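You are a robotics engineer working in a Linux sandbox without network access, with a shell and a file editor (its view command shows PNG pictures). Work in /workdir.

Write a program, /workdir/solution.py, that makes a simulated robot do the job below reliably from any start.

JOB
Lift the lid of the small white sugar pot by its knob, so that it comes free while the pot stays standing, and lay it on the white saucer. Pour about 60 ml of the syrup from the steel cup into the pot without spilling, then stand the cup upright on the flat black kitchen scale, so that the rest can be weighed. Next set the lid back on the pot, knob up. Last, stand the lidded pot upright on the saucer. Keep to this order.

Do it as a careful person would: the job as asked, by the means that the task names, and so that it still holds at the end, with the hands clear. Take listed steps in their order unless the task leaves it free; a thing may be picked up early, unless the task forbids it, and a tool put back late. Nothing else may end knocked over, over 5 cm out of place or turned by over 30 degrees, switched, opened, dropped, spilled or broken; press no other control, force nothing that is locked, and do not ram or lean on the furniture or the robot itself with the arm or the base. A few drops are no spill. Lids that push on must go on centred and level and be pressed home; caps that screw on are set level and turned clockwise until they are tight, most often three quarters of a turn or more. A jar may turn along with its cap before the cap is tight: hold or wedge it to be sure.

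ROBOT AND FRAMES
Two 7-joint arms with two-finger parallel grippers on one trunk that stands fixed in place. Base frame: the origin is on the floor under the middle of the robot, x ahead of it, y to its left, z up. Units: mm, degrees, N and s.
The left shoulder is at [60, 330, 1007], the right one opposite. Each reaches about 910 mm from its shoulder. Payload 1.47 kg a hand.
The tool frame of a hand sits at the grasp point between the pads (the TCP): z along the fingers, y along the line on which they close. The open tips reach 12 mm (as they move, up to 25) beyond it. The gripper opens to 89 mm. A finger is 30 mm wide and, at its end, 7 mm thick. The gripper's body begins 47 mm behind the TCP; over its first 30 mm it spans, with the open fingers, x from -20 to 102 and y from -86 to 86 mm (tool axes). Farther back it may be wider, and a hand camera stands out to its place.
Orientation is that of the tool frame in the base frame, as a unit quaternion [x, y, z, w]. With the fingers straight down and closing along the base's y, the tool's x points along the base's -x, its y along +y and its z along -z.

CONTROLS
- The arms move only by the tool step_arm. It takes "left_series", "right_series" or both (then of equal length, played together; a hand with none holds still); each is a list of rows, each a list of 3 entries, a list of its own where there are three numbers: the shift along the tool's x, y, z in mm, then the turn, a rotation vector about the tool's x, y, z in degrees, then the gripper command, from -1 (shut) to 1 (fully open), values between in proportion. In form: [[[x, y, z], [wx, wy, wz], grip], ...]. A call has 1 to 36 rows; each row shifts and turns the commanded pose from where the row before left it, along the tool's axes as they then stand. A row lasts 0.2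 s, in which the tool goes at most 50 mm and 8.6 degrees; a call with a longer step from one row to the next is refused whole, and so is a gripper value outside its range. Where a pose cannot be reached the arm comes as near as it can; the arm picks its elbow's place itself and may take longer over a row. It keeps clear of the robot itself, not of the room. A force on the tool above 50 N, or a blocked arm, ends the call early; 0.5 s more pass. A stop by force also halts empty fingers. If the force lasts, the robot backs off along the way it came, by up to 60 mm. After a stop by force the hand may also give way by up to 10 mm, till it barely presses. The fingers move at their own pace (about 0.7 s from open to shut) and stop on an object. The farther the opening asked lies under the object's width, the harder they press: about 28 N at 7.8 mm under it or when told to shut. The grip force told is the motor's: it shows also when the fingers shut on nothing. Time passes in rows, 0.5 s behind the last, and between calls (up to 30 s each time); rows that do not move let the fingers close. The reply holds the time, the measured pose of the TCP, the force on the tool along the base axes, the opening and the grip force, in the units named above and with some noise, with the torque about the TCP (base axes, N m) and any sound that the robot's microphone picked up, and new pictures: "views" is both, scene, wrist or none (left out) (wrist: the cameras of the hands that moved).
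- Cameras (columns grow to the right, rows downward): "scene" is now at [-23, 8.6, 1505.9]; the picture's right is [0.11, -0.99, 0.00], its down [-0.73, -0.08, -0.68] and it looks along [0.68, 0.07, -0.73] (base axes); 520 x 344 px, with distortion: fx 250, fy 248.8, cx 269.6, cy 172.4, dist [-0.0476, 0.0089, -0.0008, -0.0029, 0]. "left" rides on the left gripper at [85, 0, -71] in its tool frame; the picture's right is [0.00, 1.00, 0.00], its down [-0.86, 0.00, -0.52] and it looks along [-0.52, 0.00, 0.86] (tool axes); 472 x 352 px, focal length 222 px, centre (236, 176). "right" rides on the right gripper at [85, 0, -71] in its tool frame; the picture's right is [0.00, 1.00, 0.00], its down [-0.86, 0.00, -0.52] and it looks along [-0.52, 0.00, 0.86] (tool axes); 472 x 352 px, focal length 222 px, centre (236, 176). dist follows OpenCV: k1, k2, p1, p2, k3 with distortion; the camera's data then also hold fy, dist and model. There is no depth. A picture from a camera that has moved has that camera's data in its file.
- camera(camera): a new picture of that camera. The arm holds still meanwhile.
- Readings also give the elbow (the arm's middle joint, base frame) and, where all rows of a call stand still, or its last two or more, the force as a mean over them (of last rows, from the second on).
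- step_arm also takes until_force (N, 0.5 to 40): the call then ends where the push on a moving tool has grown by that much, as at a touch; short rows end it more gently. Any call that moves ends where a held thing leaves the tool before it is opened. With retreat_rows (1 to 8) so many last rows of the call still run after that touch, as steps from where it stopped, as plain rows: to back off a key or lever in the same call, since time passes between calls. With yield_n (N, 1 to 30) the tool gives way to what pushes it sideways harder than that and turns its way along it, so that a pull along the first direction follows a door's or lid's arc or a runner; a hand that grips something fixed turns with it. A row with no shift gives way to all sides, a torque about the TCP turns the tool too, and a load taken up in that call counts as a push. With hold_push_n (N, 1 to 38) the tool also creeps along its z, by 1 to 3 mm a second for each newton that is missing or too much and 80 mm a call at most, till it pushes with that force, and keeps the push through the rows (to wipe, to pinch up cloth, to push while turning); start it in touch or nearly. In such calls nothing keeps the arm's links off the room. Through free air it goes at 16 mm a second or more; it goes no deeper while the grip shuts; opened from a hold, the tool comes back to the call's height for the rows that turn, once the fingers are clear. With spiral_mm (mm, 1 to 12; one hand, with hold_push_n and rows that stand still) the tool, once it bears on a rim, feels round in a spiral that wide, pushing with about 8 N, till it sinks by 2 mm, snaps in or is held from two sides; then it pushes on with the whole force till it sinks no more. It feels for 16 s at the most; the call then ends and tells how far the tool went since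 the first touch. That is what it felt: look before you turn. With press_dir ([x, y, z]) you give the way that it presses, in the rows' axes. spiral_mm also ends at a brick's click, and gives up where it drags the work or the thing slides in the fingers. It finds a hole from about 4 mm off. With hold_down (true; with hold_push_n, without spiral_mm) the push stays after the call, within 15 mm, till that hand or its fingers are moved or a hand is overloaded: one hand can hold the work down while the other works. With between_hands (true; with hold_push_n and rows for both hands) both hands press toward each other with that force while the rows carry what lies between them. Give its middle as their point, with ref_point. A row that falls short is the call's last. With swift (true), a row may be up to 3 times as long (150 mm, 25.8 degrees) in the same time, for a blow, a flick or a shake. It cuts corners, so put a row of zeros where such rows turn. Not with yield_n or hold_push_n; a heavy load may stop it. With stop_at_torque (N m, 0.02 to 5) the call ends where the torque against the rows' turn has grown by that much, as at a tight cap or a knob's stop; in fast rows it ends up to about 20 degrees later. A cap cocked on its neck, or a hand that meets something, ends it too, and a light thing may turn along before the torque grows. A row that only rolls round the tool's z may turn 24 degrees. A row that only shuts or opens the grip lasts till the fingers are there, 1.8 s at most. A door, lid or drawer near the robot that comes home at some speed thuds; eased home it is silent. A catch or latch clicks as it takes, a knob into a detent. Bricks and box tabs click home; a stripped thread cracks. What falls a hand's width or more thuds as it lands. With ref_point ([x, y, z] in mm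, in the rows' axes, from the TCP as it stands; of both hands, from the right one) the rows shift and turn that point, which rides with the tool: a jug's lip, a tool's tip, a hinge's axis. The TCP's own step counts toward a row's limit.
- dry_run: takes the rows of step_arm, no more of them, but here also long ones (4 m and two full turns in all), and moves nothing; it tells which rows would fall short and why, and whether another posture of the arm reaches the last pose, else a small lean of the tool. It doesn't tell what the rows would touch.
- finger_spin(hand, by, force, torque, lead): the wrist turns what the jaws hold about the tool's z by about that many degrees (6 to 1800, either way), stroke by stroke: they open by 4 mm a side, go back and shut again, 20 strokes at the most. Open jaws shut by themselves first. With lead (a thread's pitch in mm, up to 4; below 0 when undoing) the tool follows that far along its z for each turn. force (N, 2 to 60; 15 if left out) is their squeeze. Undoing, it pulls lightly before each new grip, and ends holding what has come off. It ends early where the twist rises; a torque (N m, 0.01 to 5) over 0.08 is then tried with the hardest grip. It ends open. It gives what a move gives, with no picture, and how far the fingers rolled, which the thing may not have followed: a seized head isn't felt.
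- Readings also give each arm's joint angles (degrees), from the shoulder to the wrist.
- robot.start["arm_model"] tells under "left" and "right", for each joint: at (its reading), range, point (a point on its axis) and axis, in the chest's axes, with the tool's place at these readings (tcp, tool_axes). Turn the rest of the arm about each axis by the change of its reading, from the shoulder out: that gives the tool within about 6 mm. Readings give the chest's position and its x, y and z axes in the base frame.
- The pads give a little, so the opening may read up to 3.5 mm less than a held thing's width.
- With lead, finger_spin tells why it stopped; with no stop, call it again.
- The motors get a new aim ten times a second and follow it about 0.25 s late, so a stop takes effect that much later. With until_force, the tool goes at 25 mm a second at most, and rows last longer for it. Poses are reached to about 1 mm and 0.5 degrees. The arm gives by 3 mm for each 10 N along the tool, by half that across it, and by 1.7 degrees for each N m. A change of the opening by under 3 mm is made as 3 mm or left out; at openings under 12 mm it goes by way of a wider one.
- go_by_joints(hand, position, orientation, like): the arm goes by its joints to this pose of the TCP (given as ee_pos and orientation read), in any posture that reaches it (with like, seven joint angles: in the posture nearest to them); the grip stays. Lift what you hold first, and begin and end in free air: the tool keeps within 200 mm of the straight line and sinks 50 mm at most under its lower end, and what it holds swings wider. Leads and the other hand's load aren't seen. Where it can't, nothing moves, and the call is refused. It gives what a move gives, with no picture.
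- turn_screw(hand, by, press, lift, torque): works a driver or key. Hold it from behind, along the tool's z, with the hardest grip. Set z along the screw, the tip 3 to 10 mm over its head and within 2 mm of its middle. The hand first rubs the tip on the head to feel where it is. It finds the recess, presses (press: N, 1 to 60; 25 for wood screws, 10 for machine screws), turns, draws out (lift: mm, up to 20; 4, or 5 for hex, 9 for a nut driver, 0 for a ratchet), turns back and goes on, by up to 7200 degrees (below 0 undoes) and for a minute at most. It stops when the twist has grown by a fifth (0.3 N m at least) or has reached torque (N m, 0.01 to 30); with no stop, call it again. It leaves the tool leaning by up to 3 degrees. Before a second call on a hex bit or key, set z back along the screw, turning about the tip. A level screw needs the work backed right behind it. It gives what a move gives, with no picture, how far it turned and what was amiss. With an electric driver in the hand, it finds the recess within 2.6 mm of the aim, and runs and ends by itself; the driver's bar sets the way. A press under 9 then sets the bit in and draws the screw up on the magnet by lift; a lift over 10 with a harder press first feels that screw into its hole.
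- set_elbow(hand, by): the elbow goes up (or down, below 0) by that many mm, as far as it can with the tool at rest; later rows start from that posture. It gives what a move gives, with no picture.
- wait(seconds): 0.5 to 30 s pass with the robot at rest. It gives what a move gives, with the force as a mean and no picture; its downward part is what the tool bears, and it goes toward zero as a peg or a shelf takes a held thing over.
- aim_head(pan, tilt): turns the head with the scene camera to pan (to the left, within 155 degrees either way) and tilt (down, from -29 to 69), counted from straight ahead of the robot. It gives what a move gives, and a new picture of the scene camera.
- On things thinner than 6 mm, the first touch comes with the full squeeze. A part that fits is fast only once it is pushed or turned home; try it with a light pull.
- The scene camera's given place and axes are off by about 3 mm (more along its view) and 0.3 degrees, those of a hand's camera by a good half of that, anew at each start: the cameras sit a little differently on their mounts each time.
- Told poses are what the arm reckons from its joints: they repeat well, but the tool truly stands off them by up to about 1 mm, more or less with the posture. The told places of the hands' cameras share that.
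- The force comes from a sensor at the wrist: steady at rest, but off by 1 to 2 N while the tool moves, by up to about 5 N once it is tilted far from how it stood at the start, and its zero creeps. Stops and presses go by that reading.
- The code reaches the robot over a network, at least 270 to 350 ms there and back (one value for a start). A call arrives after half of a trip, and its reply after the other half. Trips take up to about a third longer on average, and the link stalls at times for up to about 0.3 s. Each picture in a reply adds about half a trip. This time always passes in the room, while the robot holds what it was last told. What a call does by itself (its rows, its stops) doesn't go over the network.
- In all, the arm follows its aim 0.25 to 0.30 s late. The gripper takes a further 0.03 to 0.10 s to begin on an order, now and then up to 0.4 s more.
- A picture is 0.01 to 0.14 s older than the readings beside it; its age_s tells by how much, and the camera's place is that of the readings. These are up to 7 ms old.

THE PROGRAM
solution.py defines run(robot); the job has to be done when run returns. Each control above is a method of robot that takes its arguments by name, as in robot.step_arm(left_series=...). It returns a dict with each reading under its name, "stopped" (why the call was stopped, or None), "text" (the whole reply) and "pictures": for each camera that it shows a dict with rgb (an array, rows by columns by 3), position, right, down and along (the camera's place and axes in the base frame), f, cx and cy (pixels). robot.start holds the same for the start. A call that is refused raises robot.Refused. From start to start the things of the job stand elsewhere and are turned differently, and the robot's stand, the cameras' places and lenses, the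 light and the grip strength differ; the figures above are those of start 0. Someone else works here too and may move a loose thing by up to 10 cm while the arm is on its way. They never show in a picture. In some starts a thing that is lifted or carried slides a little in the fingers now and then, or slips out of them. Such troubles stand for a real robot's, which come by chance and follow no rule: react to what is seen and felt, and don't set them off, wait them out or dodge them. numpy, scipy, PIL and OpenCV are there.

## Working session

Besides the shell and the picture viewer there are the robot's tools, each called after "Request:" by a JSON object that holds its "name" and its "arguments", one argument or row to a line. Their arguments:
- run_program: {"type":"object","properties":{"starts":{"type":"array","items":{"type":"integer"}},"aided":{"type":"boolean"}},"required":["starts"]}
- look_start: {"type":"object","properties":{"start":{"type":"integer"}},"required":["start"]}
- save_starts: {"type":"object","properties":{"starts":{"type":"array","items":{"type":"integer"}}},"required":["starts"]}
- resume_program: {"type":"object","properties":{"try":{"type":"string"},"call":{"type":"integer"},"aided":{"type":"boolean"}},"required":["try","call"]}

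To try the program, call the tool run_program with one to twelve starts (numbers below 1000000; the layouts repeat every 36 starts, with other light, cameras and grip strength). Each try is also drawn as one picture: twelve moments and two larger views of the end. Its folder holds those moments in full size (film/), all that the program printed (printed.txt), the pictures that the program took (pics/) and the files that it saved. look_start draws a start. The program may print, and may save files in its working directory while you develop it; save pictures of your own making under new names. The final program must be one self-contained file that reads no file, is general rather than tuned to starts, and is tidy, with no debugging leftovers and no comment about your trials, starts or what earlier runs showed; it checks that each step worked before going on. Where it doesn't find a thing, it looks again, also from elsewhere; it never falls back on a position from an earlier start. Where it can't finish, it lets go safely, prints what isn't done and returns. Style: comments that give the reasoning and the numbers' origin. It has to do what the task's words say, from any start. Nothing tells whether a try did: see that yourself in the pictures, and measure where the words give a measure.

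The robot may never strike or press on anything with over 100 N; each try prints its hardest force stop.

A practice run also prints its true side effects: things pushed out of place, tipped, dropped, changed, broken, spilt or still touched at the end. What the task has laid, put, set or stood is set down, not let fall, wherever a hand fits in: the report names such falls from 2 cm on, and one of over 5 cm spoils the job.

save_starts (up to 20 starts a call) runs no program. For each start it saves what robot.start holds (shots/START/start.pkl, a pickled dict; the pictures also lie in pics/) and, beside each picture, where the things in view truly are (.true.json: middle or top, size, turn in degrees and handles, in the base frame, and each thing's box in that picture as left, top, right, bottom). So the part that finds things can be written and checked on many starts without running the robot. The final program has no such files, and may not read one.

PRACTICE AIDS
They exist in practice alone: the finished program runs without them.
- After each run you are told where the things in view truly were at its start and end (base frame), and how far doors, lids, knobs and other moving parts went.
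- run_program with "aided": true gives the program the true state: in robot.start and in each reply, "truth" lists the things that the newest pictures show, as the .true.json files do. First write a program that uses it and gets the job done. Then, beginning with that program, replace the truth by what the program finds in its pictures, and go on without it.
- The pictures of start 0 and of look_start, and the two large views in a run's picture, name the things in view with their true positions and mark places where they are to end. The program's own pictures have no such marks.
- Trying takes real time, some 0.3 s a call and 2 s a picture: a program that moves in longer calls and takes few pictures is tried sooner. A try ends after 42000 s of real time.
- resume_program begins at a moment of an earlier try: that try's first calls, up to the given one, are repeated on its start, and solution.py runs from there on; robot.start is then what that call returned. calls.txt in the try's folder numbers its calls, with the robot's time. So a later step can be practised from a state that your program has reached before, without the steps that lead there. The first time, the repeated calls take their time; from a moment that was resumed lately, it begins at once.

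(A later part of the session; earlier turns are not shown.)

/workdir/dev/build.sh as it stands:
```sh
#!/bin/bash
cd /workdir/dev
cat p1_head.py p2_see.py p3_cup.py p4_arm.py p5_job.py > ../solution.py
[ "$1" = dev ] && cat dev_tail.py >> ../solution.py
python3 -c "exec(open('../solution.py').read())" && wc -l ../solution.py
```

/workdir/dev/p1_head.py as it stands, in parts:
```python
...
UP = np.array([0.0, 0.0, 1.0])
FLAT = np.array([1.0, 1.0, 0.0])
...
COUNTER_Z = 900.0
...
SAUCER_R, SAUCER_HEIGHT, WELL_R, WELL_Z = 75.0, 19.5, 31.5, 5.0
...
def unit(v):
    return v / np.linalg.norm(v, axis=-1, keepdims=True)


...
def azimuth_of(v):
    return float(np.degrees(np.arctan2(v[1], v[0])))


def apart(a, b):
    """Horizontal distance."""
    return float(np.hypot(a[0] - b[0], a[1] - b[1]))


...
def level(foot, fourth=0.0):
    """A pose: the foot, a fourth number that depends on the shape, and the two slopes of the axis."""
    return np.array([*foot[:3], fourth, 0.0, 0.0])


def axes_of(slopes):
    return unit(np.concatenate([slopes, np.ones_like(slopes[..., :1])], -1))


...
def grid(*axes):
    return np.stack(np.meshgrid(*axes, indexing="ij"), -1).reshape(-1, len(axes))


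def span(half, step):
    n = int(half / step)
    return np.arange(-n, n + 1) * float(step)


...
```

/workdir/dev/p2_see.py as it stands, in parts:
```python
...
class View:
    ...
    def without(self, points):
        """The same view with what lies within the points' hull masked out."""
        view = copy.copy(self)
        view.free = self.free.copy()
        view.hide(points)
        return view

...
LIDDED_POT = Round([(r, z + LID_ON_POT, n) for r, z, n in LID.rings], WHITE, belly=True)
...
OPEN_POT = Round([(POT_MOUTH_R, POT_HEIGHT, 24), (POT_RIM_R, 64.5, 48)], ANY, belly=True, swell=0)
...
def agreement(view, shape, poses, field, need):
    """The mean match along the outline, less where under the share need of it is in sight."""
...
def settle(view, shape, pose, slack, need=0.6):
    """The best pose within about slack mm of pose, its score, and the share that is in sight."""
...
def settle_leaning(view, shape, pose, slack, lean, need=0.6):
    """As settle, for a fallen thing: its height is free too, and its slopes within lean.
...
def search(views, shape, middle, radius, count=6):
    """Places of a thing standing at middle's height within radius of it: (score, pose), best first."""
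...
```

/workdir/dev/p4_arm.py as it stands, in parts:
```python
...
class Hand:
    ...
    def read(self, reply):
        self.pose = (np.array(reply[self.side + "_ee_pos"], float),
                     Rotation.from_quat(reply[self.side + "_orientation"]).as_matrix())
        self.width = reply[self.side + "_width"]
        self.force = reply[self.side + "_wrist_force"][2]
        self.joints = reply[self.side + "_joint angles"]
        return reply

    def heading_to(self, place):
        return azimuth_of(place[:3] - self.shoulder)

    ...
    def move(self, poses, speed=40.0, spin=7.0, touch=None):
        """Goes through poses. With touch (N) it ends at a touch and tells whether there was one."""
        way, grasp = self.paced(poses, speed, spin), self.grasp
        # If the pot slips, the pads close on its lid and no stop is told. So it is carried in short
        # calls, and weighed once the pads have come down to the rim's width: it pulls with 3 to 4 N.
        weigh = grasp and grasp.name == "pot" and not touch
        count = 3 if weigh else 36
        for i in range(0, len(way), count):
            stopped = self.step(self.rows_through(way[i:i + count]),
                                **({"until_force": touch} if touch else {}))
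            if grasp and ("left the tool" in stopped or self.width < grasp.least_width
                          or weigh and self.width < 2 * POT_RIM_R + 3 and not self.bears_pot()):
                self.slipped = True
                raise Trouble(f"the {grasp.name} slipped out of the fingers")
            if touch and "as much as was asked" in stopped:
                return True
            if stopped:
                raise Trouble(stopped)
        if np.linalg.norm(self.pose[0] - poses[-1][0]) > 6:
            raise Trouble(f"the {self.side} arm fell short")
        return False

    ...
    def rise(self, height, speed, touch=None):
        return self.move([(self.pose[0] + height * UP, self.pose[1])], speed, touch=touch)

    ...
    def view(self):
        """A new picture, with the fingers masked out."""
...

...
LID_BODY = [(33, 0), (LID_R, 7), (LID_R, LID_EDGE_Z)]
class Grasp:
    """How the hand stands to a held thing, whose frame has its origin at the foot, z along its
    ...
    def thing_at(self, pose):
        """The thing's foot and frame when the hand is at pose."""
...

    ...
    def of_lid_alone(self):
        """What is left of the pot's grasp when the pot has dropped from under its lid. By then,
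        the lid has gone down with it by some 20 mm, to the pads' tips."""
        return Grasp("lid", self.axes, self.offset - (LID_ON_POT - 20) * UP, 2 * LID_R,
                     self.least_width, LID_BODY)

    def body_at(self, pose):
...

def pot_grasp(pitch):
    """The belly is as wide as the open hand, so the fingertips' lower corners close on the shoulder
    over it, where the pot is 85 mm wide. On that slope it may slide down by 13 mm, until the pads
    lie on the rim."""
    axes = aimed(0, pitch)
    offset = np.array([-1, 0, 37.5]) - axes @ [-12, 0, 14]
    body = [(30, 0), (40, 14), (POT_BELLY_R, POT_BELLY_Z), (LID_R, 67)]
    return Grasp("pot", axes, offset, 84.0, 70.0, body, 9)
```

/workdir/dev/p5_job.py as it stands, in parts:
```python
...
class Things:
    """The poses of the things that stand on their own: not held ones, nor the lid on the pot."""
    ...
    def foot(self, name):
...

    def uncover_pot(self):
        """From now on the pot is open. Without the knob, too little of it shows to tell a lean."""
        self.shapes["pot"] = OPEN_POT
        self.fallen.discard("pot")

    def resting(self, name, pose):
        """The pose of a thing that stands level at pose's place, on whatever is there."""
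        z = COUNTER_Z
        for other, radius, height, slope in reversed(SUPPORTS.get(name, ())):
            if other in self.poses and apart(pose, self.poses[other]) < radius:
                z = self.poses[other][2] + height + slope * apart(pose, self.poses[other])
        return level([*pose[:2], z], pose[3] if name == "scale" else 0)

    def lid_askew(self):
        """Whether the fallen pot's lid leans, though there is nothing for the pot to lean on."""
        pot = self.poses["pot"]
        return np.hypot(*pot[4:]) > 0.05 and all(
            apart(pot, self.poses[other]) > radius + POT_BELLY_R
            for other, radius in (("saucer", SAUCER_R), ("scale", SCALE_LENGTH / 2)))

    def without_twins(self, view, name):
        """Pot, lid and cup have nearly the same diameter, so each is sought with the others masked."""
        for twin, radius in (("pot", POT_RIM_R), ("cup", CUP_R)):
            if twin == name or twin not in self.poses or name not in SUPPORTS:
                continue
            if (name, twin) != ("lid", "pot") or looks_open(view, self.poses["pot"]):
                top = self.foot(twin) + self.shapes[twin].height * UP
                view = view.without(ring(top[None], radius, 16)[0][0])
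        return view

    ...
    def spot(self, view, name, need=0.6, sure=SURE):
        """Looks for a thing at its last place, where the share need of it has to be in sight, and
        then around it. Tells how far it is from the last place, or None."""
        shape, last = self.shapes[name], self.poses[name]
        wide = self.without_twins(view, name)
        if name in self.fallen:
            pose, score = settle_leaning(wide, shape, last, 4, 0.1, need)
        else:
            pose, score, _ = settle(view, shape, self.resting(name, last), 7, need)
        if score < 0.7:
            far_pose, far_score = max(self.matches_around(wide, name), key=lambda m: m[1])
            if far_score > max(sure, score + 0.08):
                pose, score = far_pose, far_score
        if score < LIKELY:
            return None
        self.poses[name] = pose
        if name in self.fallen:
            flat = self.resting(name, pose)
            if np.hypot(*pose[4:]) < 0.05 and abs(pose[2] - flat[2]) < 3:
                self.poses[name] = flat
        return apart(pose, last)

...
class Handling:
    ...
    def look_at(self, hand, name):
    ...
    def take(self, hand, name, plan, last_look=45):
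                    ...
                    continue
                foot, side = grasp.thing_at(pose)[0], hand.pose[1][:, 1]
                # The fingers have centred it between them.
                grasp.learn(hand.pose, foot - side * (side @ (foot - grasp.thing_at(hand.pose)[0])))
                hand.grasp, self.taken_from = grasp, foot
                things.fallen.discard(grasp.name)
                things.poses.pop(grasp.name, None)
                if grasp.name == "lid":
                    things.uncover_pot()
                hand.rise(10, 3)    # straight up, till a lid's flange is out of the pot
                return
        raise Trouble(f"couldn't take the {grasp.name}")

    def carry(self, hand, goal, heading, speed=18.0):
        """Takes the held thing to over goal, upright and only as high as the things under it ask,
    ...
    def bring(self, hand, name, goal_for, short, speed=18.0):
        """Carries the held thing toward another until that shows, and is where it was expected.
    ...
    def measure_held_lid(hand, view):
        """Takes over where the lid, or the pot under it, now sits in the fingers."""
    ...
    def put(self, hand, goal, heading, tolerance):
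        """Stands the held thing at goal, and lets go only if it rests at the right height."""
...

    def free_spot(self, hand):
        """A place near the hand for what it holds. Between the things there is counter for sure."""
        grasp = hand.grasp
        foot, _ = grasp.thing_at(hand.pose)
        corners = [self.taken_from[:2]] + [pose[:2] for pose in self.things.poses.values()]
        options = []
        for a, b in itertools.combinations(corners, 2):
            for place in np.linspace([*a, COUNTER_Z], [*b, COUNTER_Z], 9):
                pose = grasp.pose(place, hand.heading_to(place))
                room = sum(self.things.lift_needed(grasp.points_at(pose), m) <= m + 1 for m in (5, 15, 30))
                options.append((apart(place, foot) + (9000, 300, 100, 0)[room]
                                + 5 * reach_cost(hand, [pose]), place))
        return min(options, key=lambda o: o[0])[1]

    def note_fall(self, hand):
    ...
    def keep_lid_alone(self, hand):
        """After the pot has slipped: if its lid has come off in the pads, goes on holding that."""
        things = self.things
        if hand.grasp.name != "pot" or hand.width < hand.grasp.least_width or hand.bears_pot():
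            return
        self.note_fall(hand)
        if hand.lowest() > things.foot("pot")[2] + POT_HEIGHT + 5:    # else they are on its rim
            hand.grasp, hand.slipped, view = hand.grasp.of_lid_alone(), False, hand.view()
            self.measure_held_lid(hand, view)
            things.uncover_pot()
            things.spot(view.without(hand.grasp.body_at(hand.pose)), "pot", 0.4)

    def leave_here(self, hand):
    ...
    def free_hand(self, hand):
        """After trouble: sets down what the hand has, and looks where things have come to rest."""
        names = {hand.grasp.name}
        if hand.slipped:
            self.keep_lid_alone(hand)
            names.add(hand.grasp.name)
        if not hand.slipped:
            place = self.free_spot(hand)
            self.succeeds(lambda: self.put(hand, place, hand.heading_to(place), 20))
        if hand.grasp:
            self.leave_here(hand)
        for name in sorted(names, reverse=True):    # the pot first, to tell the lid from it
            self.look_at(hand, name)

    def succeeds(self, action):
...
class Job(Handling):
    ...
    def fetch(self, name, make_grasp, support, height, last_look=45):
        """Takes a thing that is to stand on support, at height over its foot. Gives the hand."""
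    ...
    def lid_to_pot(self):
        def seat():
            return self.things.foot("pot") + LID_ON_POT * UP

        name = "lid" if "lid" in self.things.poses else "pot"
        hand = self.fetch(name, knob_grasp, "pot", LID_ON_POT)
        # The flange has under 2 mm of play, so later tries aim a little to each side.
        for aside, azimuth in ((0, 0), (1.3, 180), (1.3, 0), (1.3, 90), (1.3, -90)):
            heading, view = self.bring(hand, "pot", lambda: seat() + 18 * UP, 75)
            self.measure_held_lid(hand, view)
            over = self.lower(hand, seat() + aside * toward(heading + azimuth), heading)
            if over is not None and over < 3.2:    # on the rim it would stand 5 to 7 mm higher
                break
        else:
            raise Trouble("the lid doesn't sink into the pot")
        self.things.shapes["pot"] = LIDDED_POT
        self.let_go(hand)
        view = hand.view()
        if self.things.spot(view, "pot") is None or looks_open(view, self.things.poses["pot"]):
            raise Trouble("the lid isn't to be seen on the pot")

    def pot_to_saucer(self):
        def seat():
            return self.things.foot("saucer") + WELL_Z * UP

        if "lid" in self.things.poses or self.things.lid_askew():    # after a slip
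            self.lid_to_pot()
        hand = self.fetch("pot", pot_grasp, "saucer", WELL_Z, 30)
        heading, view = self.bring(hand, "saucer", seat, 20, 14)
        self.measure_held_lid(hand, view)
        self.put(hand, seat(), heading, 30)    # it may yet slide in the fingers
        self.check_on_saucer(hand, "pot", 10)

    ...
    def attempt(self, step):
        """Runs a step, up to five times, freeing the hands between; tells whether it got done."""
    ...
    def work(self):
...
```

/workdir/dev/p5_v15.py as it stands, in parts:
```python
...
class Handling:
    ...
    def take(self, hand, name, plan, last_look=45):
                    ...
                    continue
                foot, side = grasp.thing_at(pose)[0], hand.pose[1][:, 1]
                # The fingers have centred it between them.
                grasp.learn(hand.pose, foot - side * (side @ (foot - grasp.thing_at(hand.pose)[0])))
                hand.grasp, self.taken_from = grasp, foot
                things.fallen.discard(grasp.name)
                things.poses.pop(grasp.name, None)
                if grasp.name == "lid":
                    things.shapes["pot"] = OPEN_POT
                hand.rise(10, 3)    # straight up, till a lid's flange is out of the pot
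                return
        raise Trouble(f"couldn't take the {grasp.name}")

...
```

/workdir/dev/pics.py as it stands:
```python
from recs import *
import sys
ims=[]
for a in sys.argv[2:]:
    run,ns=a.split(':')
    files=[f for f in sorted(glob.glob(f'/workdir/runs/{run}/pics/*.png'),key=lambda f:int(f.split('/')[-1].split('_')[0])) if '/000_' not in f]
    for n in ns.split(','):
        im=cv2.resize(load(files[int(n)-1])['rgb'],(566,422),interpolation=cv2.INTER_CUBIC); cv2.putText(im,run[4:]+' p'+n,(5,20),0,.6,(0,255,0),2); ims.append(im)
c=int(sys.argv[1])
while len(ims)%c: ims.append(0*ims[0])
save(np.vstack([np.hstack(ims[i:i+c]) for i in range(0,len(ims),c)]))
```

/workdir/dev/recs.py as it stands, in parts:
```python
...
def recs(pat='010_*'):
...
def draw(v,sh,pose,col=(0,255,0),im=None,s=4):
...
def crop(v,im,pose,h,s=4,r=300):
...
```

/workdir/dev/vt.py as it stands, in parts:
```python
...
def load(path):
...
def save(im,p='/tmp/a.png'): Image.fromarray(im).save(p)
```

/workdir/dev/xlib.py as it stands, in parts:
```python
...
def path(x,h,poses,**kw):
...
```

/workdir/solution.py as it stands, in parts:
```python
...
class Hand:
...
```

View /tmp/a.png

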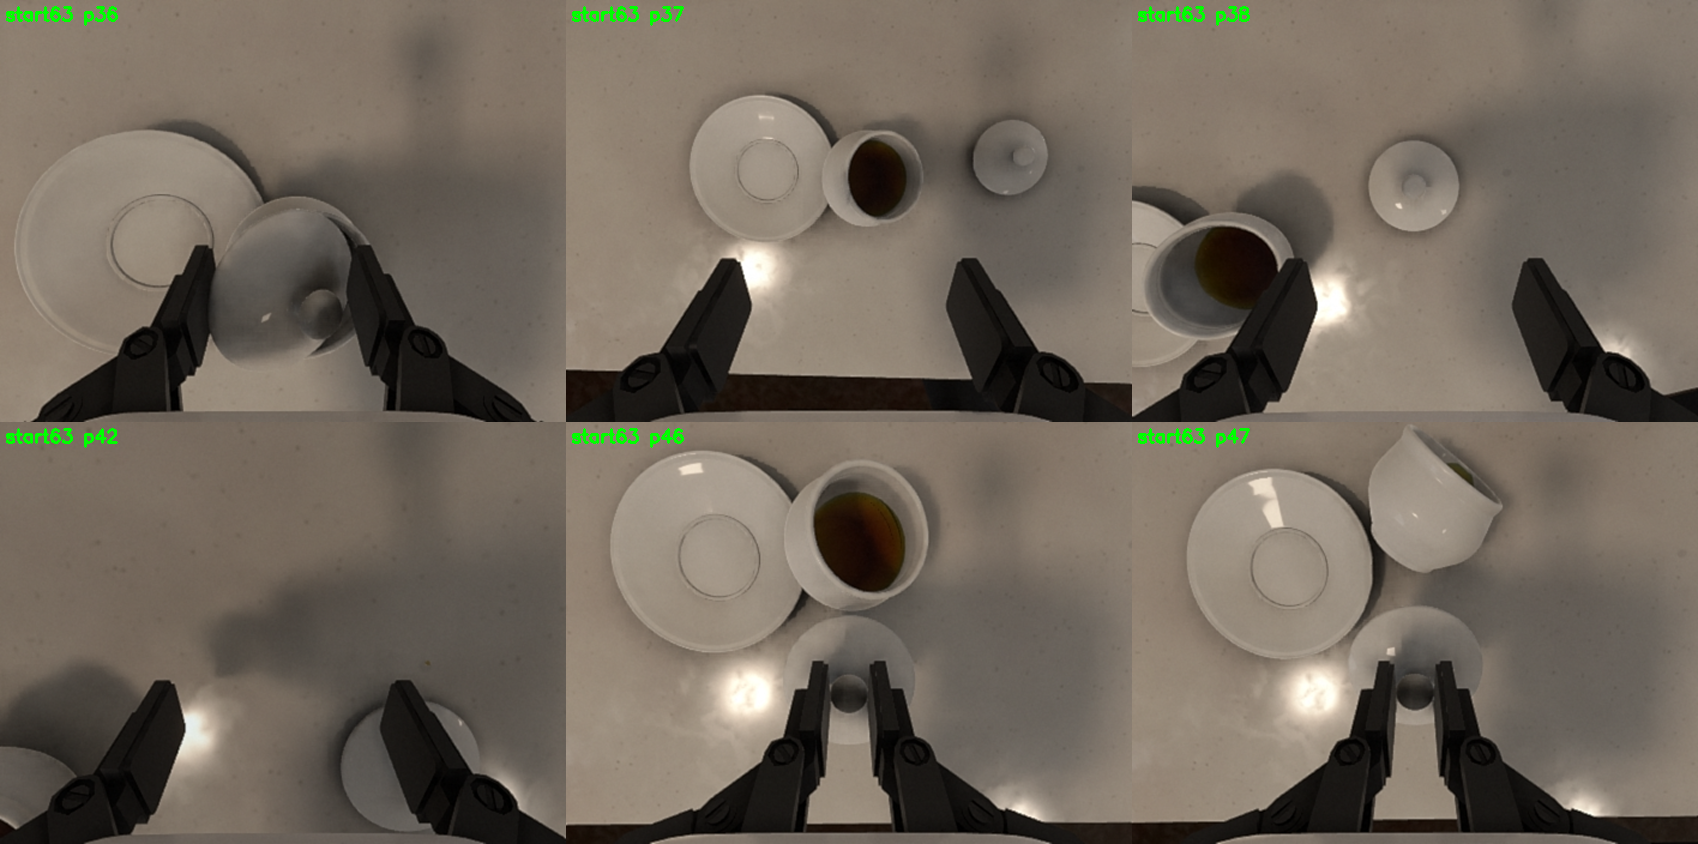

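```bash
cd /workdir/runs; python3 - <<'E'
import glob,re,os,numpy as np
for d in sorted(glob.glob('01[0-9]_start*'),key=lambda d:(int(d.split('start')[1]),d)):
    if not os.path.exists(d+'/dev.log'): continue
    ev=[];t0=0;first=True
    for l in open(d+'/dev.log'):
        m=re.match(r'(\d+)s c(\d+) p\d+ (\w+) (.*)',l)
        if not m: continue
        t,k,r=int(m[1]),m[3],m[4]
        if k=='take': t0=t; obj=r.split()[1]; first=True
        v=lambda s: np.array([float(x) for x in re.search(s+r' \[([^\]]*)\]',r)[1].split()])
        if k=='find_held_lid' and np.linalg.norm(v('shift'))>3.2: ev.append(f"{obj}shift{v('shift').round().astype(int).tolist()}@{t-t0}")
        if k=='read_cup':
            if (not first and np.linalg.norm(v('shift'))>3) or np.linalg.norm(v('tilt'))>3: ev.append(f"cup{np.linalg.norm(v('shift')):.0f}mm/{np.linalg.norm(v('tilt')):.0f}d@{t-t0}")
            first=False
        if k=='lower':
            o=re.search(r'over (\S+)',r)[1]; w=re.search(r'w (\S+)$',r)
            if r.startswith('pot') and (o=='None' or float(o)>3.5): ev.append(f"potover{o}w{w and w[1]}")
        if k=='TROUBLE' and 'slip' in r: ev.append(f"SLIP:{r.split()[1]}@{t-t0}")
        if k=='MOVED': ev.append('mv:'+r.split()[0])
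    if ev: print(d,' '.join(ev[:7]))
E
```

```text
010_start2 cup1mm/6d@40 cup1mm/4d@149 potover11.3w79.1 potover13.4w77.5
011_start2 SLIP:lid@3 mv:lid
012_start2 potshift[4, 1, -2]@4 potover7.8w82.8
014_start2 potshift[-3, 0, -1]@4
010_start3 cup1mm/8d@29 cup0mm/10d@89 cup1mm/8d@29 cup0mm/6d@72 cup0mm/4d@127
011_start3 potshift[-4, 0, -1]@6
010_start5 cup3mm/1d@53 potover12.9w77.7 potover11.9w77.7
010_start6 cup0mm/4d@41 mv:saucer mv:saucer mv:saucer potover11.8w77.9 potover12.8w77.9 mv:saucer
011_start6 potshift[5, 0, -14]@5
012_start6 potshift[5, -1, -15]@4
011_start19 potshift[-4, 1, -1]@7
011_start21 potshift[-4, -2, -1]@6
012_start43 potshift[-4, 0, -2]@5
012_start44 cup6mm/4d@53 cup4mm/4d@58 SLIP:lid@3 mv:lid SLIP:pot@2 mv:pot mv:saucer
014_start44 cup6mm/6d@24 cup7mm/2d@88 cup3mm/2d@121
015_start44 cup4mm/4d@50 SLIP:pot@2 potshift[9, 0, 8]@2 mv:pot mv:lid mv:pot mv:lid
012_start46 potshift[-4, -1, 0]@7
014_start47 potshift[-2, 8, 0]@6 potoverNonew76.8
015_start47 cup7mm/3d@60 potover6.9w82.9
016_start47 cup4mm/2d@72
014_start49 cup4mm/4d@53 potshift[-2, 0, -6]@5
014_start51 potshift[3, 0, -10]@6
014_start52 lidshift[1, -1, 3]@3 potshift[1, 0, 4]@5 potover4.7w84.8
015_start53 lidshift[1, 0, 3]@4 potover3.8w85.3
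015_start58 lidshift[1, 0, 4]@5 lidshift[1, 0, 4]@4 potshift[1, 0, 3]@12 potover21.5w78.0 SLIP:pot@30 potover6.2w81.9
015_start59 potshift[-3, -1, -1]@10
015_start61 cup4mm/3d@8 cup4mm/4d@54
016_start63 SLIP:pot@9 mv:saucer potshift[8, -6, -9]@9 SLIP:lid@16 mv:saucer mv:lid mv:pot
016_start64 potshift[-5, -2, -2]@10
```

```bash
cd /workdir/dev; cat > t23.py <<'E'
from recs import *
exec(open('/workdir/dev/p4_arm.py').read()+open('/workdir/dev/p5_job.py').read())
import time
ims=[]
for r in recs('016_start63'):
    if r['pic'] not in (37,39,46): continue
    v=view(r); th=Things(); th.poses={k:p for k,p in r['poses'].items() if k!='lid'}; th.shapes['pot']=OPEN_POT; th.fallen={'pot'}
    th.poses['pot']=level([642.6,344.1,900])
    for k in range(2):
        t=time.time(); off=th.spot(v,'pot'); p=th.poses['pot']; ax=axes_of(p[4:])
        print(r['pic'],off,'mid',p[:3]+32.5*ax,'tilt',np.degrees(np.arccos(ax[2])).round(),'az',round(azimuth_of(ax)),r['truth']['sugar bowl']['centre'],r['truth']['sugar bowl']['tilt'],round(time.time()-t,1), agreement(v,OPEN_POT,p[None],v.plain,.6)[0]*10)
    ims.append(crop(v,draw(v,OPEN_POT,p),p,50,r=260))
save(np.hstack(ims))
E
python3 t23.py
```

```text
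37 73.81284900152488 mid [648.1 294.6 898.9] tilt 48.0 az 98 [645.0, 326.0, 941.0] 25 10.7 [8.5]
37 0.2147055973101128 mid [648.2 294.7 899.4] tilt 48.0 az 99 [645.0, 326.0, 941.0] 25 0.4 [8.5]
39 37.12520380512127 mid [646.7 320.1 940.7] tilt 23.0 az 111 [645.0, 326.0, 941.0] 25 0.7 [7.2]
39 0.16840224033307039 mid [646.6 320.1 940.7] tilt 23.0 az 111 [645.0, 326.0, 941.0] 25 0.4 [7.2]
46 10.127513428962471 mid [652.6 324.8 940.6] tilt 23.0 az -79 [654.0, 326.0, 941.0] 23 9.7 [8.3]
46 0.1788042395498906 mid [652.7 324.7 940.5] tilt 23.0 az -79 [654.0, 326.0, 941.0] 23 0.4 [8.3]
```

View /tmp/a.png

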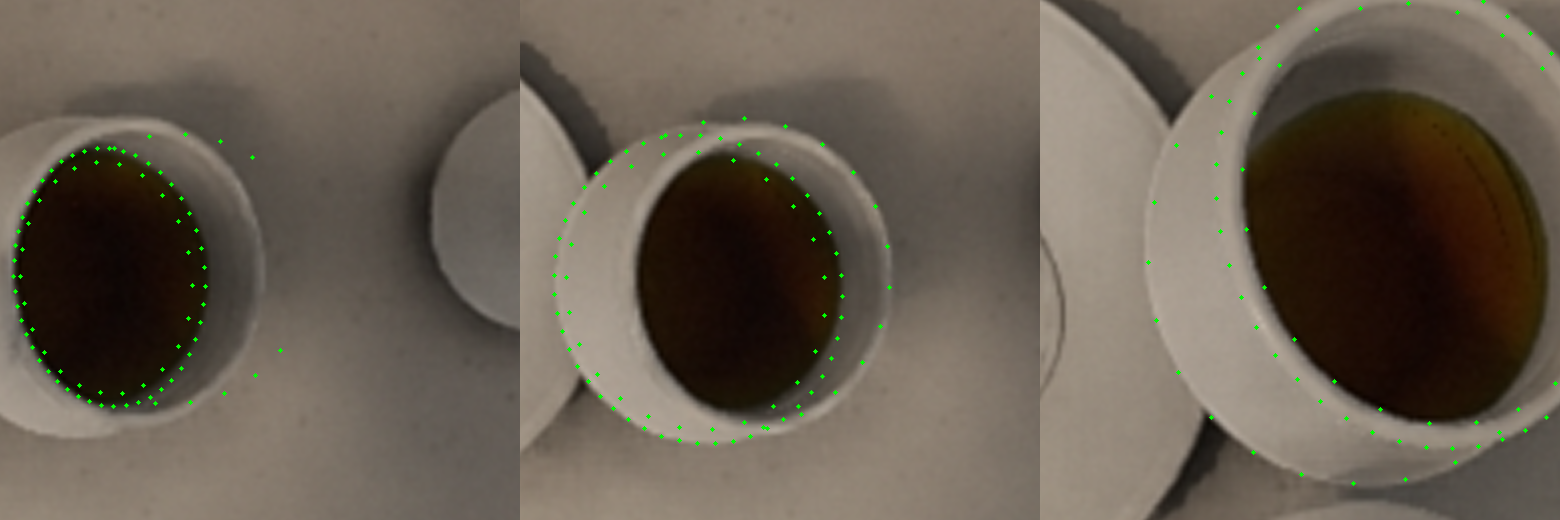

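```bash
cd /workdir/dev; python3 - <<'E'
def sub(f, pairs):
    s=open(f).read()
    for a,b in pairs:
        assert s.count(a)==1,(a,s.count(a))
        s=s.replace(a,b)
    open(f,'w').write(s)
s=open('p5_job.py').read()
i=s.index('    def uncover_pot'); j=s.index('    def resting')
s=s[:i]+'''    def leans(self, name):
        return np.hypot(*self.poses[name][4:]) > 0.05    # 3 degrees: what a fit may be off by

'''+s[j:]
i=s.index('    def lid_askew'); j=s.index('    def without_twins')
s=s[:i]+'''    def landed_pots(self, around):
        """The poses that a pot may have landed in. By the saucer's profile, its foot (60 mm across)
        leans inward on the slope, and outward where it bridges from the edge to the counter."""
        places = around[:2] + grid(span(60, 2), span(60, 2))
        away = places - self.foot("saucer")[:2] + 1e-6
        distance, marks = np.hypot(*away.T), (0, 45, 70, 78, 93, 104, 107)
        z = COUNTER_Z + np.interp(distance, marks, (WELL_Z, 12, 18, 16, 12, 10, 0))
        slope = np.interp(distance, marks, (0, -0.24, -0.33, 0.65, 0.45, 0.35, 0))
        return np.column_stack([places, z, 0 * z, slope[:, None] * unit(away)])

'''+s[j:]
open('p5_job.py','w').write(s)
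sub('p5_job.py',[
('things.uncover_pot()\n                hand.rise','things.shapes["pot"] = OPEN_POT\n                hand.rise'),
('            things.uncover_pot()\n            things.spot(view.without(hand.grasp.body_at(hand.pose)), "pot", 0.4)\n','            things.shapes["pot"] = OPEN_POT\n'),
('''        if name in self.fallen:
            pose, score = settle_leaning(wide, shape, last, 4, 0.1, need)
        else:
            pose, score, _ = settle(view, shape, self.resting(name, last), 7, need)
''','''        if name not in self.fallen:
            pose, score, _ = settle(view, shape, self.resting(name, last), 7, need)
        elif shape is OPEN_POT:    # without a knob, its outline alone doesn't tell a lean
            poses = self.landed_pots(last)
            scores = agreement(view, shape, poses, view.broad, need)[0]
            pose, score, _ = settle(view, shape, poses[scores.argmax()], 3, need)
        else:
            pose, score = settle_leaning(wide, shape, last, 4, 0.1, need)
'''),
('''        if name in self.fallen:
            flat = self.resting(name, pose)
            if np.hypot(*pose[4:]) < 0.05 and abs(pose[2] - flat[2]) < 3:
                self.poses[name] = flat
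''','''        flat = self.resting(name, pose)
        if name in self.fallen and not self.leans(name) and abs(pose[2] - flat[2]) < 3:
            self.poses[name] = flat
'''),
('''                if name in self.fallen:
                    yield settle_leaning''','''                if name in self.fallen and shape is not OPEN_POT:
                    yield settle_leaning'''),
])
E
sed -i 's/(37,39,46)/(37,38,39,46)/' t23.py; python3 t23.py
```

```text
37 4.953024986038989 mid [645.3 325.8 942. ] tilt 26.0 az -91 [645.0, 326.0, 941.0] 25 0.1 [7.8]
37 0.3065233762835078 mid [645.4 325.8 942. ] tilt 26.0 az -91 [645.0, 326.0, 941.0] 25 0.1 [7.8]
38 6.500344532407213 mid [645.4 325.4 941.5] tilt 24.0 az -92 [645.0, 326.0, 941.0] 25 0.1 [8.2]
38 0.20845811480153897 mid [645.5 325.5 941.6] tilt 24.0 az -92 [645.0, 326.0, 941.0] 25 0.1 [8.3]
39 4.7399317427236705 mid [645.3 326.1 942. ] tilt 26.0 az -91 [645.0, 326.0, 941.0] 25 0.1 [7.9]
39 0.3309004901937291 mid [645.5 326.2 942. ] tilt 26.0 az -91 [645.0, 326.0, 941.0] 25 0.1 [7.7]
46 11.21003868480373 mid [653.7 325.6 941.9] tilt 26.0 az -87 [654.0, 326.0, 941.0] 23 0.1 [7.5]
46 0.09790663435927244 mid [653.7 325.6 941.9] tilt 26.0 az -87 [654.0, 326.0, 941.0] 23 0.1 [7.5]
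```

View /tmp/a.png

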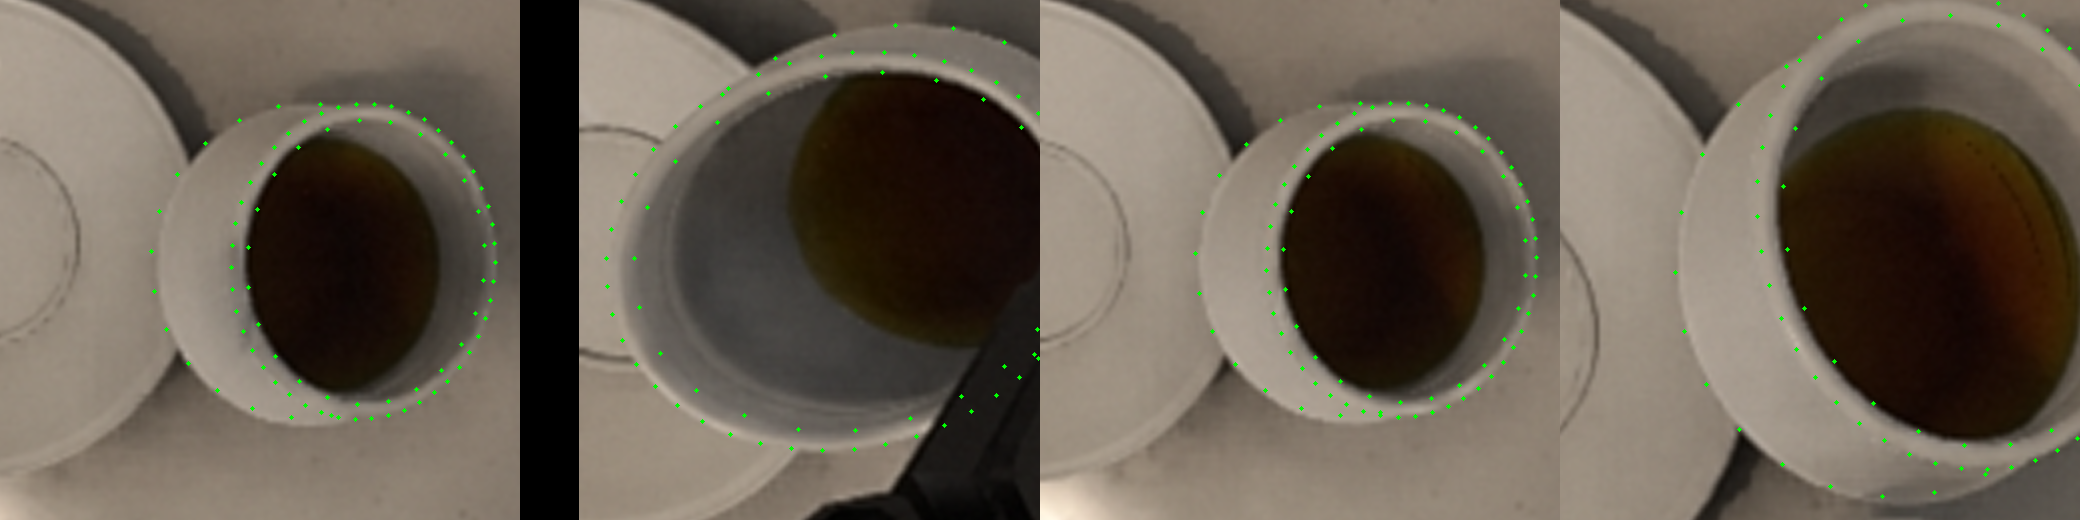

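```bash
cd /workdir/dev; python3 - <<'E'
def sub(f, pairs):
    s=open(f).read()
    for a,b in pairs:
        assert s.count(a)==1,(a,s.count(a))
        s=s.replace(a,b)
    open(f,'w').write(s)
sub('p5_job.py',[
('grid(span(60, 2), span(60, 2))','grid(span(90, 2.5), span(90, 2.5))'),
('''            self.measure_held_lid(hand, view)
            things.shapes["pot"] = OPEN_POT
''','''            self.measure_held_lid(hand, view)
            things.shapes["pot"] = OPEN_POT
            things.spot(view.without(hand.grasp.body_at(hand.pose)), "pot", 0.4)
'''),
('''                hand.rise(10, 3)    # straight up, till a lid's flange is out of the pot
''','''                # Straight along its axis, till a lid's flange is out of the pot.
                place, axes = hand.pose
                hand.move([(place + 10 * grasp.thing_at(hand.pose)[1][:, 2], axes)], 3)
'''),
('''            place = self.free_spot(hand)
            self.succeeds(lambda: self.put(hand, place, hand.heading_to(place), 20))
''','''            self.succeeds(lambda: self.put_aside(hand))
'''),
('''    def free_spot(self, hand):
        """A place near the hand for what it holds. Between the things there is counter for sure."""
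''','''    def put_aside(self, hand):
        """Stands the held thing on a free place nearby. Between the things there is counter for sure."""
'''),
('''        return min(options, key=lambda o: o[0])[1]
''','''        place = min(options, key=lambda o: o[0])[1]
        self.put(hand, place, hand.heading_to(place), 30)
'''),
('''    def pot_to_saucer(self):
        def seat():
            return self.things.foot("saucer") + WELL_Z * UP

        if "lid" in self.things.poses or self.things.lid_askew():    # after a slip
            self.lid_to_pot()
        hand = self.fetch("pot", pot_grasp, "saucer", WELL_Z, 30)
        heading, view = self.bring(hand, "saucer", seat, 20, 14)
''','''    def mend_fall(self):
        """After the pot has slipped, it may lean on the saucer, and its lid be askew or off."""
        things = self.things
        for shape, make_grasp in ((LIDDED_POT, knob_grasp), (OPEN_POT, rim_grasp)):
            if things.shapes["pot"] is shape and things.leans("pot"):
                hand = self.fetch("pot", make_grasp, "pot", 0)
                self.put_aside(hand)
                self.look_at(hand, "pot")
        if things.shapes["pot"] is OPEN_POT:
            self.lid_to_pot()

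    def pot_to_saucer(self):
        def seat():
            return self.things.foot("saucer") + WELL_Z * UP

        self.mend_fall()
        hand = self.fetch("pot", pot_grasp, "saucer", WELL_Z, 30)
        # A pot that slipped over the saucer's edge might topple, so it crosses that in one move.
        edge = seat() + (self.taken_from - seat()) * FLAT * 130 / max(apart(self.taken_from, seat()), 130)
        self.carry(hand, edge + 35 * UP, hand.heading_to(edge), 11)
        heading, view = self.bring(hand, "saucer", seat, 20, 40)
'''),
('''        self.things.shapes["pot"] = LIDDED_POT
''','''        self.things.shapes["pot"] = LIDDED_POT
        self.things.fallen.discard("pot")
'''),
])
sub('p4_arm.py',[
('count = 3 if weigh else 36','count = 5 if weigh else 36'),
('''self.least_width, LID_BODY)
''','''self.least_width, LID_BODY, 20)
'''),
('''def pot_grasp(pitch):''','''def pot_grasp(pitch, height=37.5, width=84.0):'''),
('np.array([-1, 0, 37.5])','np.array([-1, 0, height])'),
('''    return Grasp("pot", axes, offset, 84.0, 70.0, body, 9)
''','''    return Grasp("pot", axes, offset, width, 70.0, body, 9)


def rim_grasp(pitch):
    """For a leaning pot, which a touch would tip: at the rim the fingers have 5 mm of room each."""
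    return pot_grasp(pitch, 50.0, 80.0)
'''),
])
E
grep -n "def bring" -A24 p5_job.py | sed -n 6,14p; grep -n "c1[12][0-9]" /dev/null; sed -n 115,125p ../runs/016_start63/calls.txt | cut -c1-100
```

```text
293-        """
294-        hand.lift_elbow()
295-        for back, up in ((short, 0), (short + 40, 40), (short + 60, 120)):
296-            for _ in range(3):
297-                goal = goal_for()
298-                heading = hand.heading_to(goal)
299-                self.carry(hand, goal - back * toward(heading) + up * UP, heading, speed)
300-                view = hand.view()
301-                past_load = view.without(hand.grasp.body_at(hand.pose))
115 225.0 s step_arm
116 226.5 s step_arm
117 227.9 s step_arm
118 228.3 s camera
119 235.0 s step_arm
120 236.2 s step_arm
121 237.8 s step_arm
122 239.4 s step_arm
123 241.5 s step_arm
124 243.6 s step_arm
125 246.6 s step_arm
```

```bash
cd /workdir/dev; sed -i 's/edge + 35 \* UP, hand.heading_to(edge), 11/edge + 35 * UP, hand.heading_to(seat()), 11/' p5_job.py
cat > mkresume.py <<'E'
# usage: mkresume.py run pic side heldname  -> appends a work() override to the dev build
import sys,pickle,numpy as np
run,pic,side,held=sys.argv[1],int(sys.argv[2]),sys.argv[3],sys.argv[4]
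R=pickle.load(open(f'/workdir/runs/{run}/rec.pkl','rb')); r=[r for r in R if r['pic']==pic][0]
st=pickle.load(open('/workdir/shots/0/start.pkl','rb'))
poses={k:v.tolist() for k,v in r['poses'].items()}
mounts={x['side']:x['mount'].tolist() for x in R}
open('/workdir/solution.py','a').write(f'''
_hi = Hand.__init__
def _hinit(s, robot, side):
    robot.start.setdefault("arm_model", {st['arm_model']!r}); _hi(s, robot, side)
    s.mount_error = np.array({mounts!r}[side]); s.mount_views = [0] * 4
Hand.__init__ = _hinit
def _work(s):
    s.things.poses = {{k: np.array(v) for k, v in {poses!r}.items()}}
    h = s.hands[{int(side=='right')}]; s.hands[{int(side!='right')}].parked = True; h.command = -1.0
    if "{held}" == "pot":
        h.grasp = pot_grasp({round(np.degrees(np.arccos(-r['pose'][1][2,2])))}); h.tare = 0.2; h.slipped = True
        s.taken_from = s.things.poses.pop("pot")[:3]
        s.succeeds(lambda: s.free_hand(h)); s.succeeds(h.park)
    print(s.attempt(s.pot_to_saucer))
    for h in s.hands: s.succeeds(h.park)
Job.work = _work
''')
E
./build.sh dev; python3 mkresume.py 016_start63 35 left pot
```

```text
1554 ../solution.py
```

Request:
{"name": "resume_program", "arguments": {
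  "try": "016_start63",
  "call": 117,
  "aided": true
}}

```text
start 63: the program ran to its end; ended at 407 s after 88 calls; force stops 0; side effects: none; picture: runs/017_start63/film.png
truly, at the start (base frame, mm): sugar bowl lid middle [680.0, 136.0, 976.0], turned 0.0 degrees; saucer middle [648.0, 431.0, 910.0], turned -91.0 degrees; steel grounds cup middle [562.0, -27.0, 943.0], turned 36.0 degrees; sugar bowl middle [680.0, 136.0, 932.0], turned 0.0 degrees; kitchen scale pan top [612.0, -234.0, 918.0], turned 90.0 degrees
truly, at the end (base frame, mm): sugar bowl lid middle [652.0, 433.0, 982.0], turned 19.0 degrees; saucer middle [650.0, 433.0, 910.0], turned -93.0 degrees; steel grounds cup middle [612.0, -234.0, 961.0], turned 28.0 degrees; sugar bowl middle [652.0, 433.0, 939.0], turned 25.0 degrees; kitchen scale pan top [612.0, -234.0, 918.0], turned 90.0 degrees
truly, parts that move: top near back drawers near drawer slides from 0 (shut) to 475 (open) mm: 0 at the start, 0 to 0 on the way, 0 at the end; second near back drawers near drawer slides from 0 (shut) to 475 (open) mm: 0 at the start, 0 to 0 on the way, 0 at the end
236s c2 p1 TROUBLE the lid slipped out of the fingers
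274s c22 p7 MOVED lid [628.0, 182.0, 918.0] [566.0, 123.0, 918.0] tilt 0
298s c33 p10 TROUBLE the lid slipped out of the fingers
310s c40 p11 MOVED lid [566.0, 123.0, 918.0] [574.0, 227.0, 918.0] tilt 0
351s c59 p17 MOVED pot [644.0, 336.0, 937.0] [643.0, 340.0, 934.0] tilt 3
351s c59 p17 MOVED saucer [651.0, 429.0, 919.0] [650.0, 426.0, 922.0] tilt 25
390s c81 p23 MOVED saucer [650.0, 426.0, 922.0] [650.0, 433.0, 910.0] tilt 0
True
```

```bash
cd /workdir/runs; cat 017_start63/dev.log | cut -c1-170; head -4 017_start63/q.log; cd ../dev; python3 pics.py 3 017_start63:2,3,10,16,17,22
```

```text
0s c1 p1 find_held_lid shift [ 6.9 -4.6 -9.1] sc 0.54 foot [650.4 339.4 969.9] w [76.5] T[646, 334, 947]t30
0s c1 p1 spot pot off None [643.5 344.  900.    0. ] sc 0.46 seen 0.67 T[644, 336, 896]t10 err 8.0
236s c2 p1 TROUBLE the lid slipped out of the fingers
Trouble: the lid slipped out of the fingers
237s c3 p1 grip w 55.5 z 962.0
241s c4 p1 rise (np.float64(-31.941892610896502), 1.5) True z 943.1 w 55.5
250s c9 p2 spot pot off 5.5 [642.4 338.6 900.    0. ] sc 0.81 seen 1.00 T[644, 336, 896]t10 err 3.1
254s c11 p3 spot lid off 6.5 [627.9 181.6 900.    0. ] sc 0.92 seen 9.00 T[628, 182, 900]t0 err 0.4
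263s c15 p4 spot pot off 0.6 [642.9 338.5 900.    0. ] sc 0.82 seen 1.00 T[644, 336, 896]t10 err 2.7
267s c18 p5 spot lid off 0.4 [627.8 182.1 900.    0. ] sc 0.92 seen 9.00 T[628, 182, 900]t0 err 0.2
270s c20 p6 spot lid off 0.6 [627.8 181.5 900.    0. ] sc 0.93 seen 9.00 T[628, 182, 900]t0 err 0.6
274s c22 p7 MOVED lid [628.0, 182.0, 918.0] [566.0, 123.0, 918.0] tilt 0
274s c22 p7 spot lid off 85.0 [566.7 122.5 900.    0. ] sc 0.62 seen 9.00 T[566, 123, 900]t0 err 0.9
285s c26 p8 spot lid off 1.2 [565.6 122.6 900.    0. ] sc 0.91 seen 9.00 T[566, 123, 900]t0 err 0.6
288s c28 p9 spot lid off 0.2 [565.6 122.4 900.    0. ] sc 0.95 seen 9.00 T[566, 123, 900]t0 err 0.7
292s c30 p10 spot lid off 0.2 [565.8 122.3 900.    0. ] sc 0.87 seen 9.00 T[566, 123, 900]t0 err 0.7
294s c31 p10 grip w 19.5 z 949.6
296s c32 p10 take left lid w 19.5 gf 27.7 pitch 25 spare 251 q [9.8, 0.1, 12.5, 127.8, -0.4, 27.3, -0.1] mount [ 2.3  0.  -0.9]
298s c33 p10 STOP stopped in row 9 (left hand): the held thing left the tool; the commanded pose is now the measured one
298s c33 p10 TROUBLE the lid slipped out of the fingers
Trouble: the lid slipped out of the fingers
300s c34 p10 grip w 0.0 z 977.5
302s c35 p10 rise (40, 8) False z 1017.0 w 0.0
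310s c40 p11 MOVED lid [566.0, 123.0, 918.0] [574.0, 227.0, 918.0] tilt 0
310s c40 p11 spot lid off 22.8 [573.1 226.9 900.    0. ] sc 0.97 seen 1.00 T[574, 227, 900]t0 err 0.9
322s c44 p12 spot pot off 0.4 [642.5 338.3 900.    0. ] sc 0.81 seen 1.00 T[644, 336, 896]t10 err 2.7
326s c47 p13 spot lid off 0.4 [573.4 226.6 900.    0. ] sc 0.90 seen 9.00 T[574, 227, 900]t0 err 0.8
329s c49 p14 spot lid off 0.2 [573.2 226.7 900.    0. ] sc 0.95 seen 9.00 T[574, 227, 900]t0 err 0.8
333s c51 p15 spot lid off 0.2 [573.4 226.6 900.    0. ] sc 0.91 seen 9.00 T[574, 227, 900]t0 err 0.7
336s c52 p15 grip w 19.5 z 948.7
338s c53 p15 take left lid w 19.5 gf 27.8 pitch 25 spare 270 q [3.3, -3.8, 8.1, 132.2, 1.5, 26.9, -1.2] mount [ 2.3  0.  -0.9]
341s c55 p16 spot saucer(other) off None [647.6 430.3 900.   -0.2] sc 0.57 seen 1.00 T[651, 429, 885]t17 err 3.7
341s c55 p16 spot pot off 13.0 [648.4 326.7 900.    0. ] sc 0.72 seen 0.84 T[644, 336, 896]t10 err 10.3
341s c55 p16 find_held_lid shift [-0.5 -0.7 -0.6] sc 0.89 foot [567.2 337.2 975.4] w [19.5] T[567, 338, 976]t0
349s c57 p16 lower lid over 7.1 dxy [0.9 0.3] F [-0.2, 0.4, 1.0] w 19.5
351s c59 p17 MOVED pot [644.0, 336.0, 937.0] [643.0, 340.0, 934.0] tilt 3
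351s c59 p17 MOVED saucer [651.0, 429.0, 919.0] [650.0, 426.0, 922.0] tilt 25
351s c59 p17 spot saucer(other) off None [647.6 430.3 900.   -0.2] sc 0.49 seen 1.00 T[650, 426, 881]t25 err 4.9
351s c59 p17 spot pot off 13.6 [642.1 338.7 900.    0. ] sc 0.90 seen 0.82 T[643, 340, 898]t3 err 1.6
351s c59 p17 find_held_lid shift [0.4 0.  0.6] sc 0.83 foot [573.3 327.  976.5] w [19.5] T[573, 328, 976]t0
359s c61 p17 lower lid over 2.7 dxy [0.4 0.1] F [-0.2, 0.4, 1.1] w 19.5
365s c65 p18 spot pot off 1.0 [641.4 339.4 900.    1.9] sc 0.82 seen 1.00 T[643, 340, 898]t3 err 1.7
365s c65 p18 looks_open False 0.02
369s c68 p19 spot saucer off 6.2 [653.4 428.1 900.    0.9] sc 0.59 seen 1.00 T[650, 426, 881]t25 err 4.0
372s c71 p20 spot pot off 0.8 [642.1 339.  900.    0.4] sc 0.92 seen 1.00 T[643, 340, 898]t3 err 1.4
375s c73 p21 spot pot off 0.4 [641.7 339.1 900.    0.2] sc 0.64 seen 1.00 T[643, 340, 898]t3 err 1.5
379s c75 p22 spot pot off 0.6 [641.3 339.6 900.    0.4] sc 0.49 seen 0.57 T[643, 340, 898]t3 err 1.8
383s c76 p22 grip w 85.5 z 955.3
385s c77 p22 take left pot w 85.5 gf 28.1 pitch 25 spare 210 q [-2.5, 7.0, 1.5, 118.2, -0.2, 29.7, 0.3] mount [ 2.3  0.  -0.9]
390s c81 p23 MOVED saucer [650.0, 426.0, 922.0] [650.0, 433.0, 910.0] tilt 0
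390s c81 p23 spot saucer off 5.0 [650.6 432.3 900.   -0.4] sc 0.95 seen 0.58 T[650, 433, 900]t0 err 0.9
390s c81 p23 find_held_lid shift [0.9 0.  0.2] sc 0.80 foot [634.4 424.3 999. ] w [85.5] T[635, 424, 997]t3
398s c83 p23 lower pot over 1.7 dxy [ 0.1 -0.4] F [-0.4, 0.8, -1.5] w 85.5
404s c87 p24 spot saucer off 0.7 [649.9 432.5 900.   -0.1] sc 0.91 seen 1.00 T[650, 433, 900]t0 err 0.5
404s c87 p24 spot pot off 1.3 [651.7 431.8 905.1   0.4] sc 0.91 seen 1.00 T[652, 433, 906]t0 err 1.2
True
c2 l [633, 185, 962] q [6, 8, 9, 117, -2, 30, 1] w 55.5 F [-0.2, 0.8, 0.1]
c3 l [633, 186, 962] q [6, 8, 9, 117, -2, 30, 1] w 55.5 F [-0.1, 0.5, -0.1]
c4 l [633, 186, 943] q [6, 10, 9, 119, -3, 27, 2] w 55.5 F [-0.4, 0.1, 0.9]
c5 l [633, 186, 943] q [6, 10, 9, 119, -3, 27, 2] w 88.8 F [-0.3, 0.1, 0.7]
```

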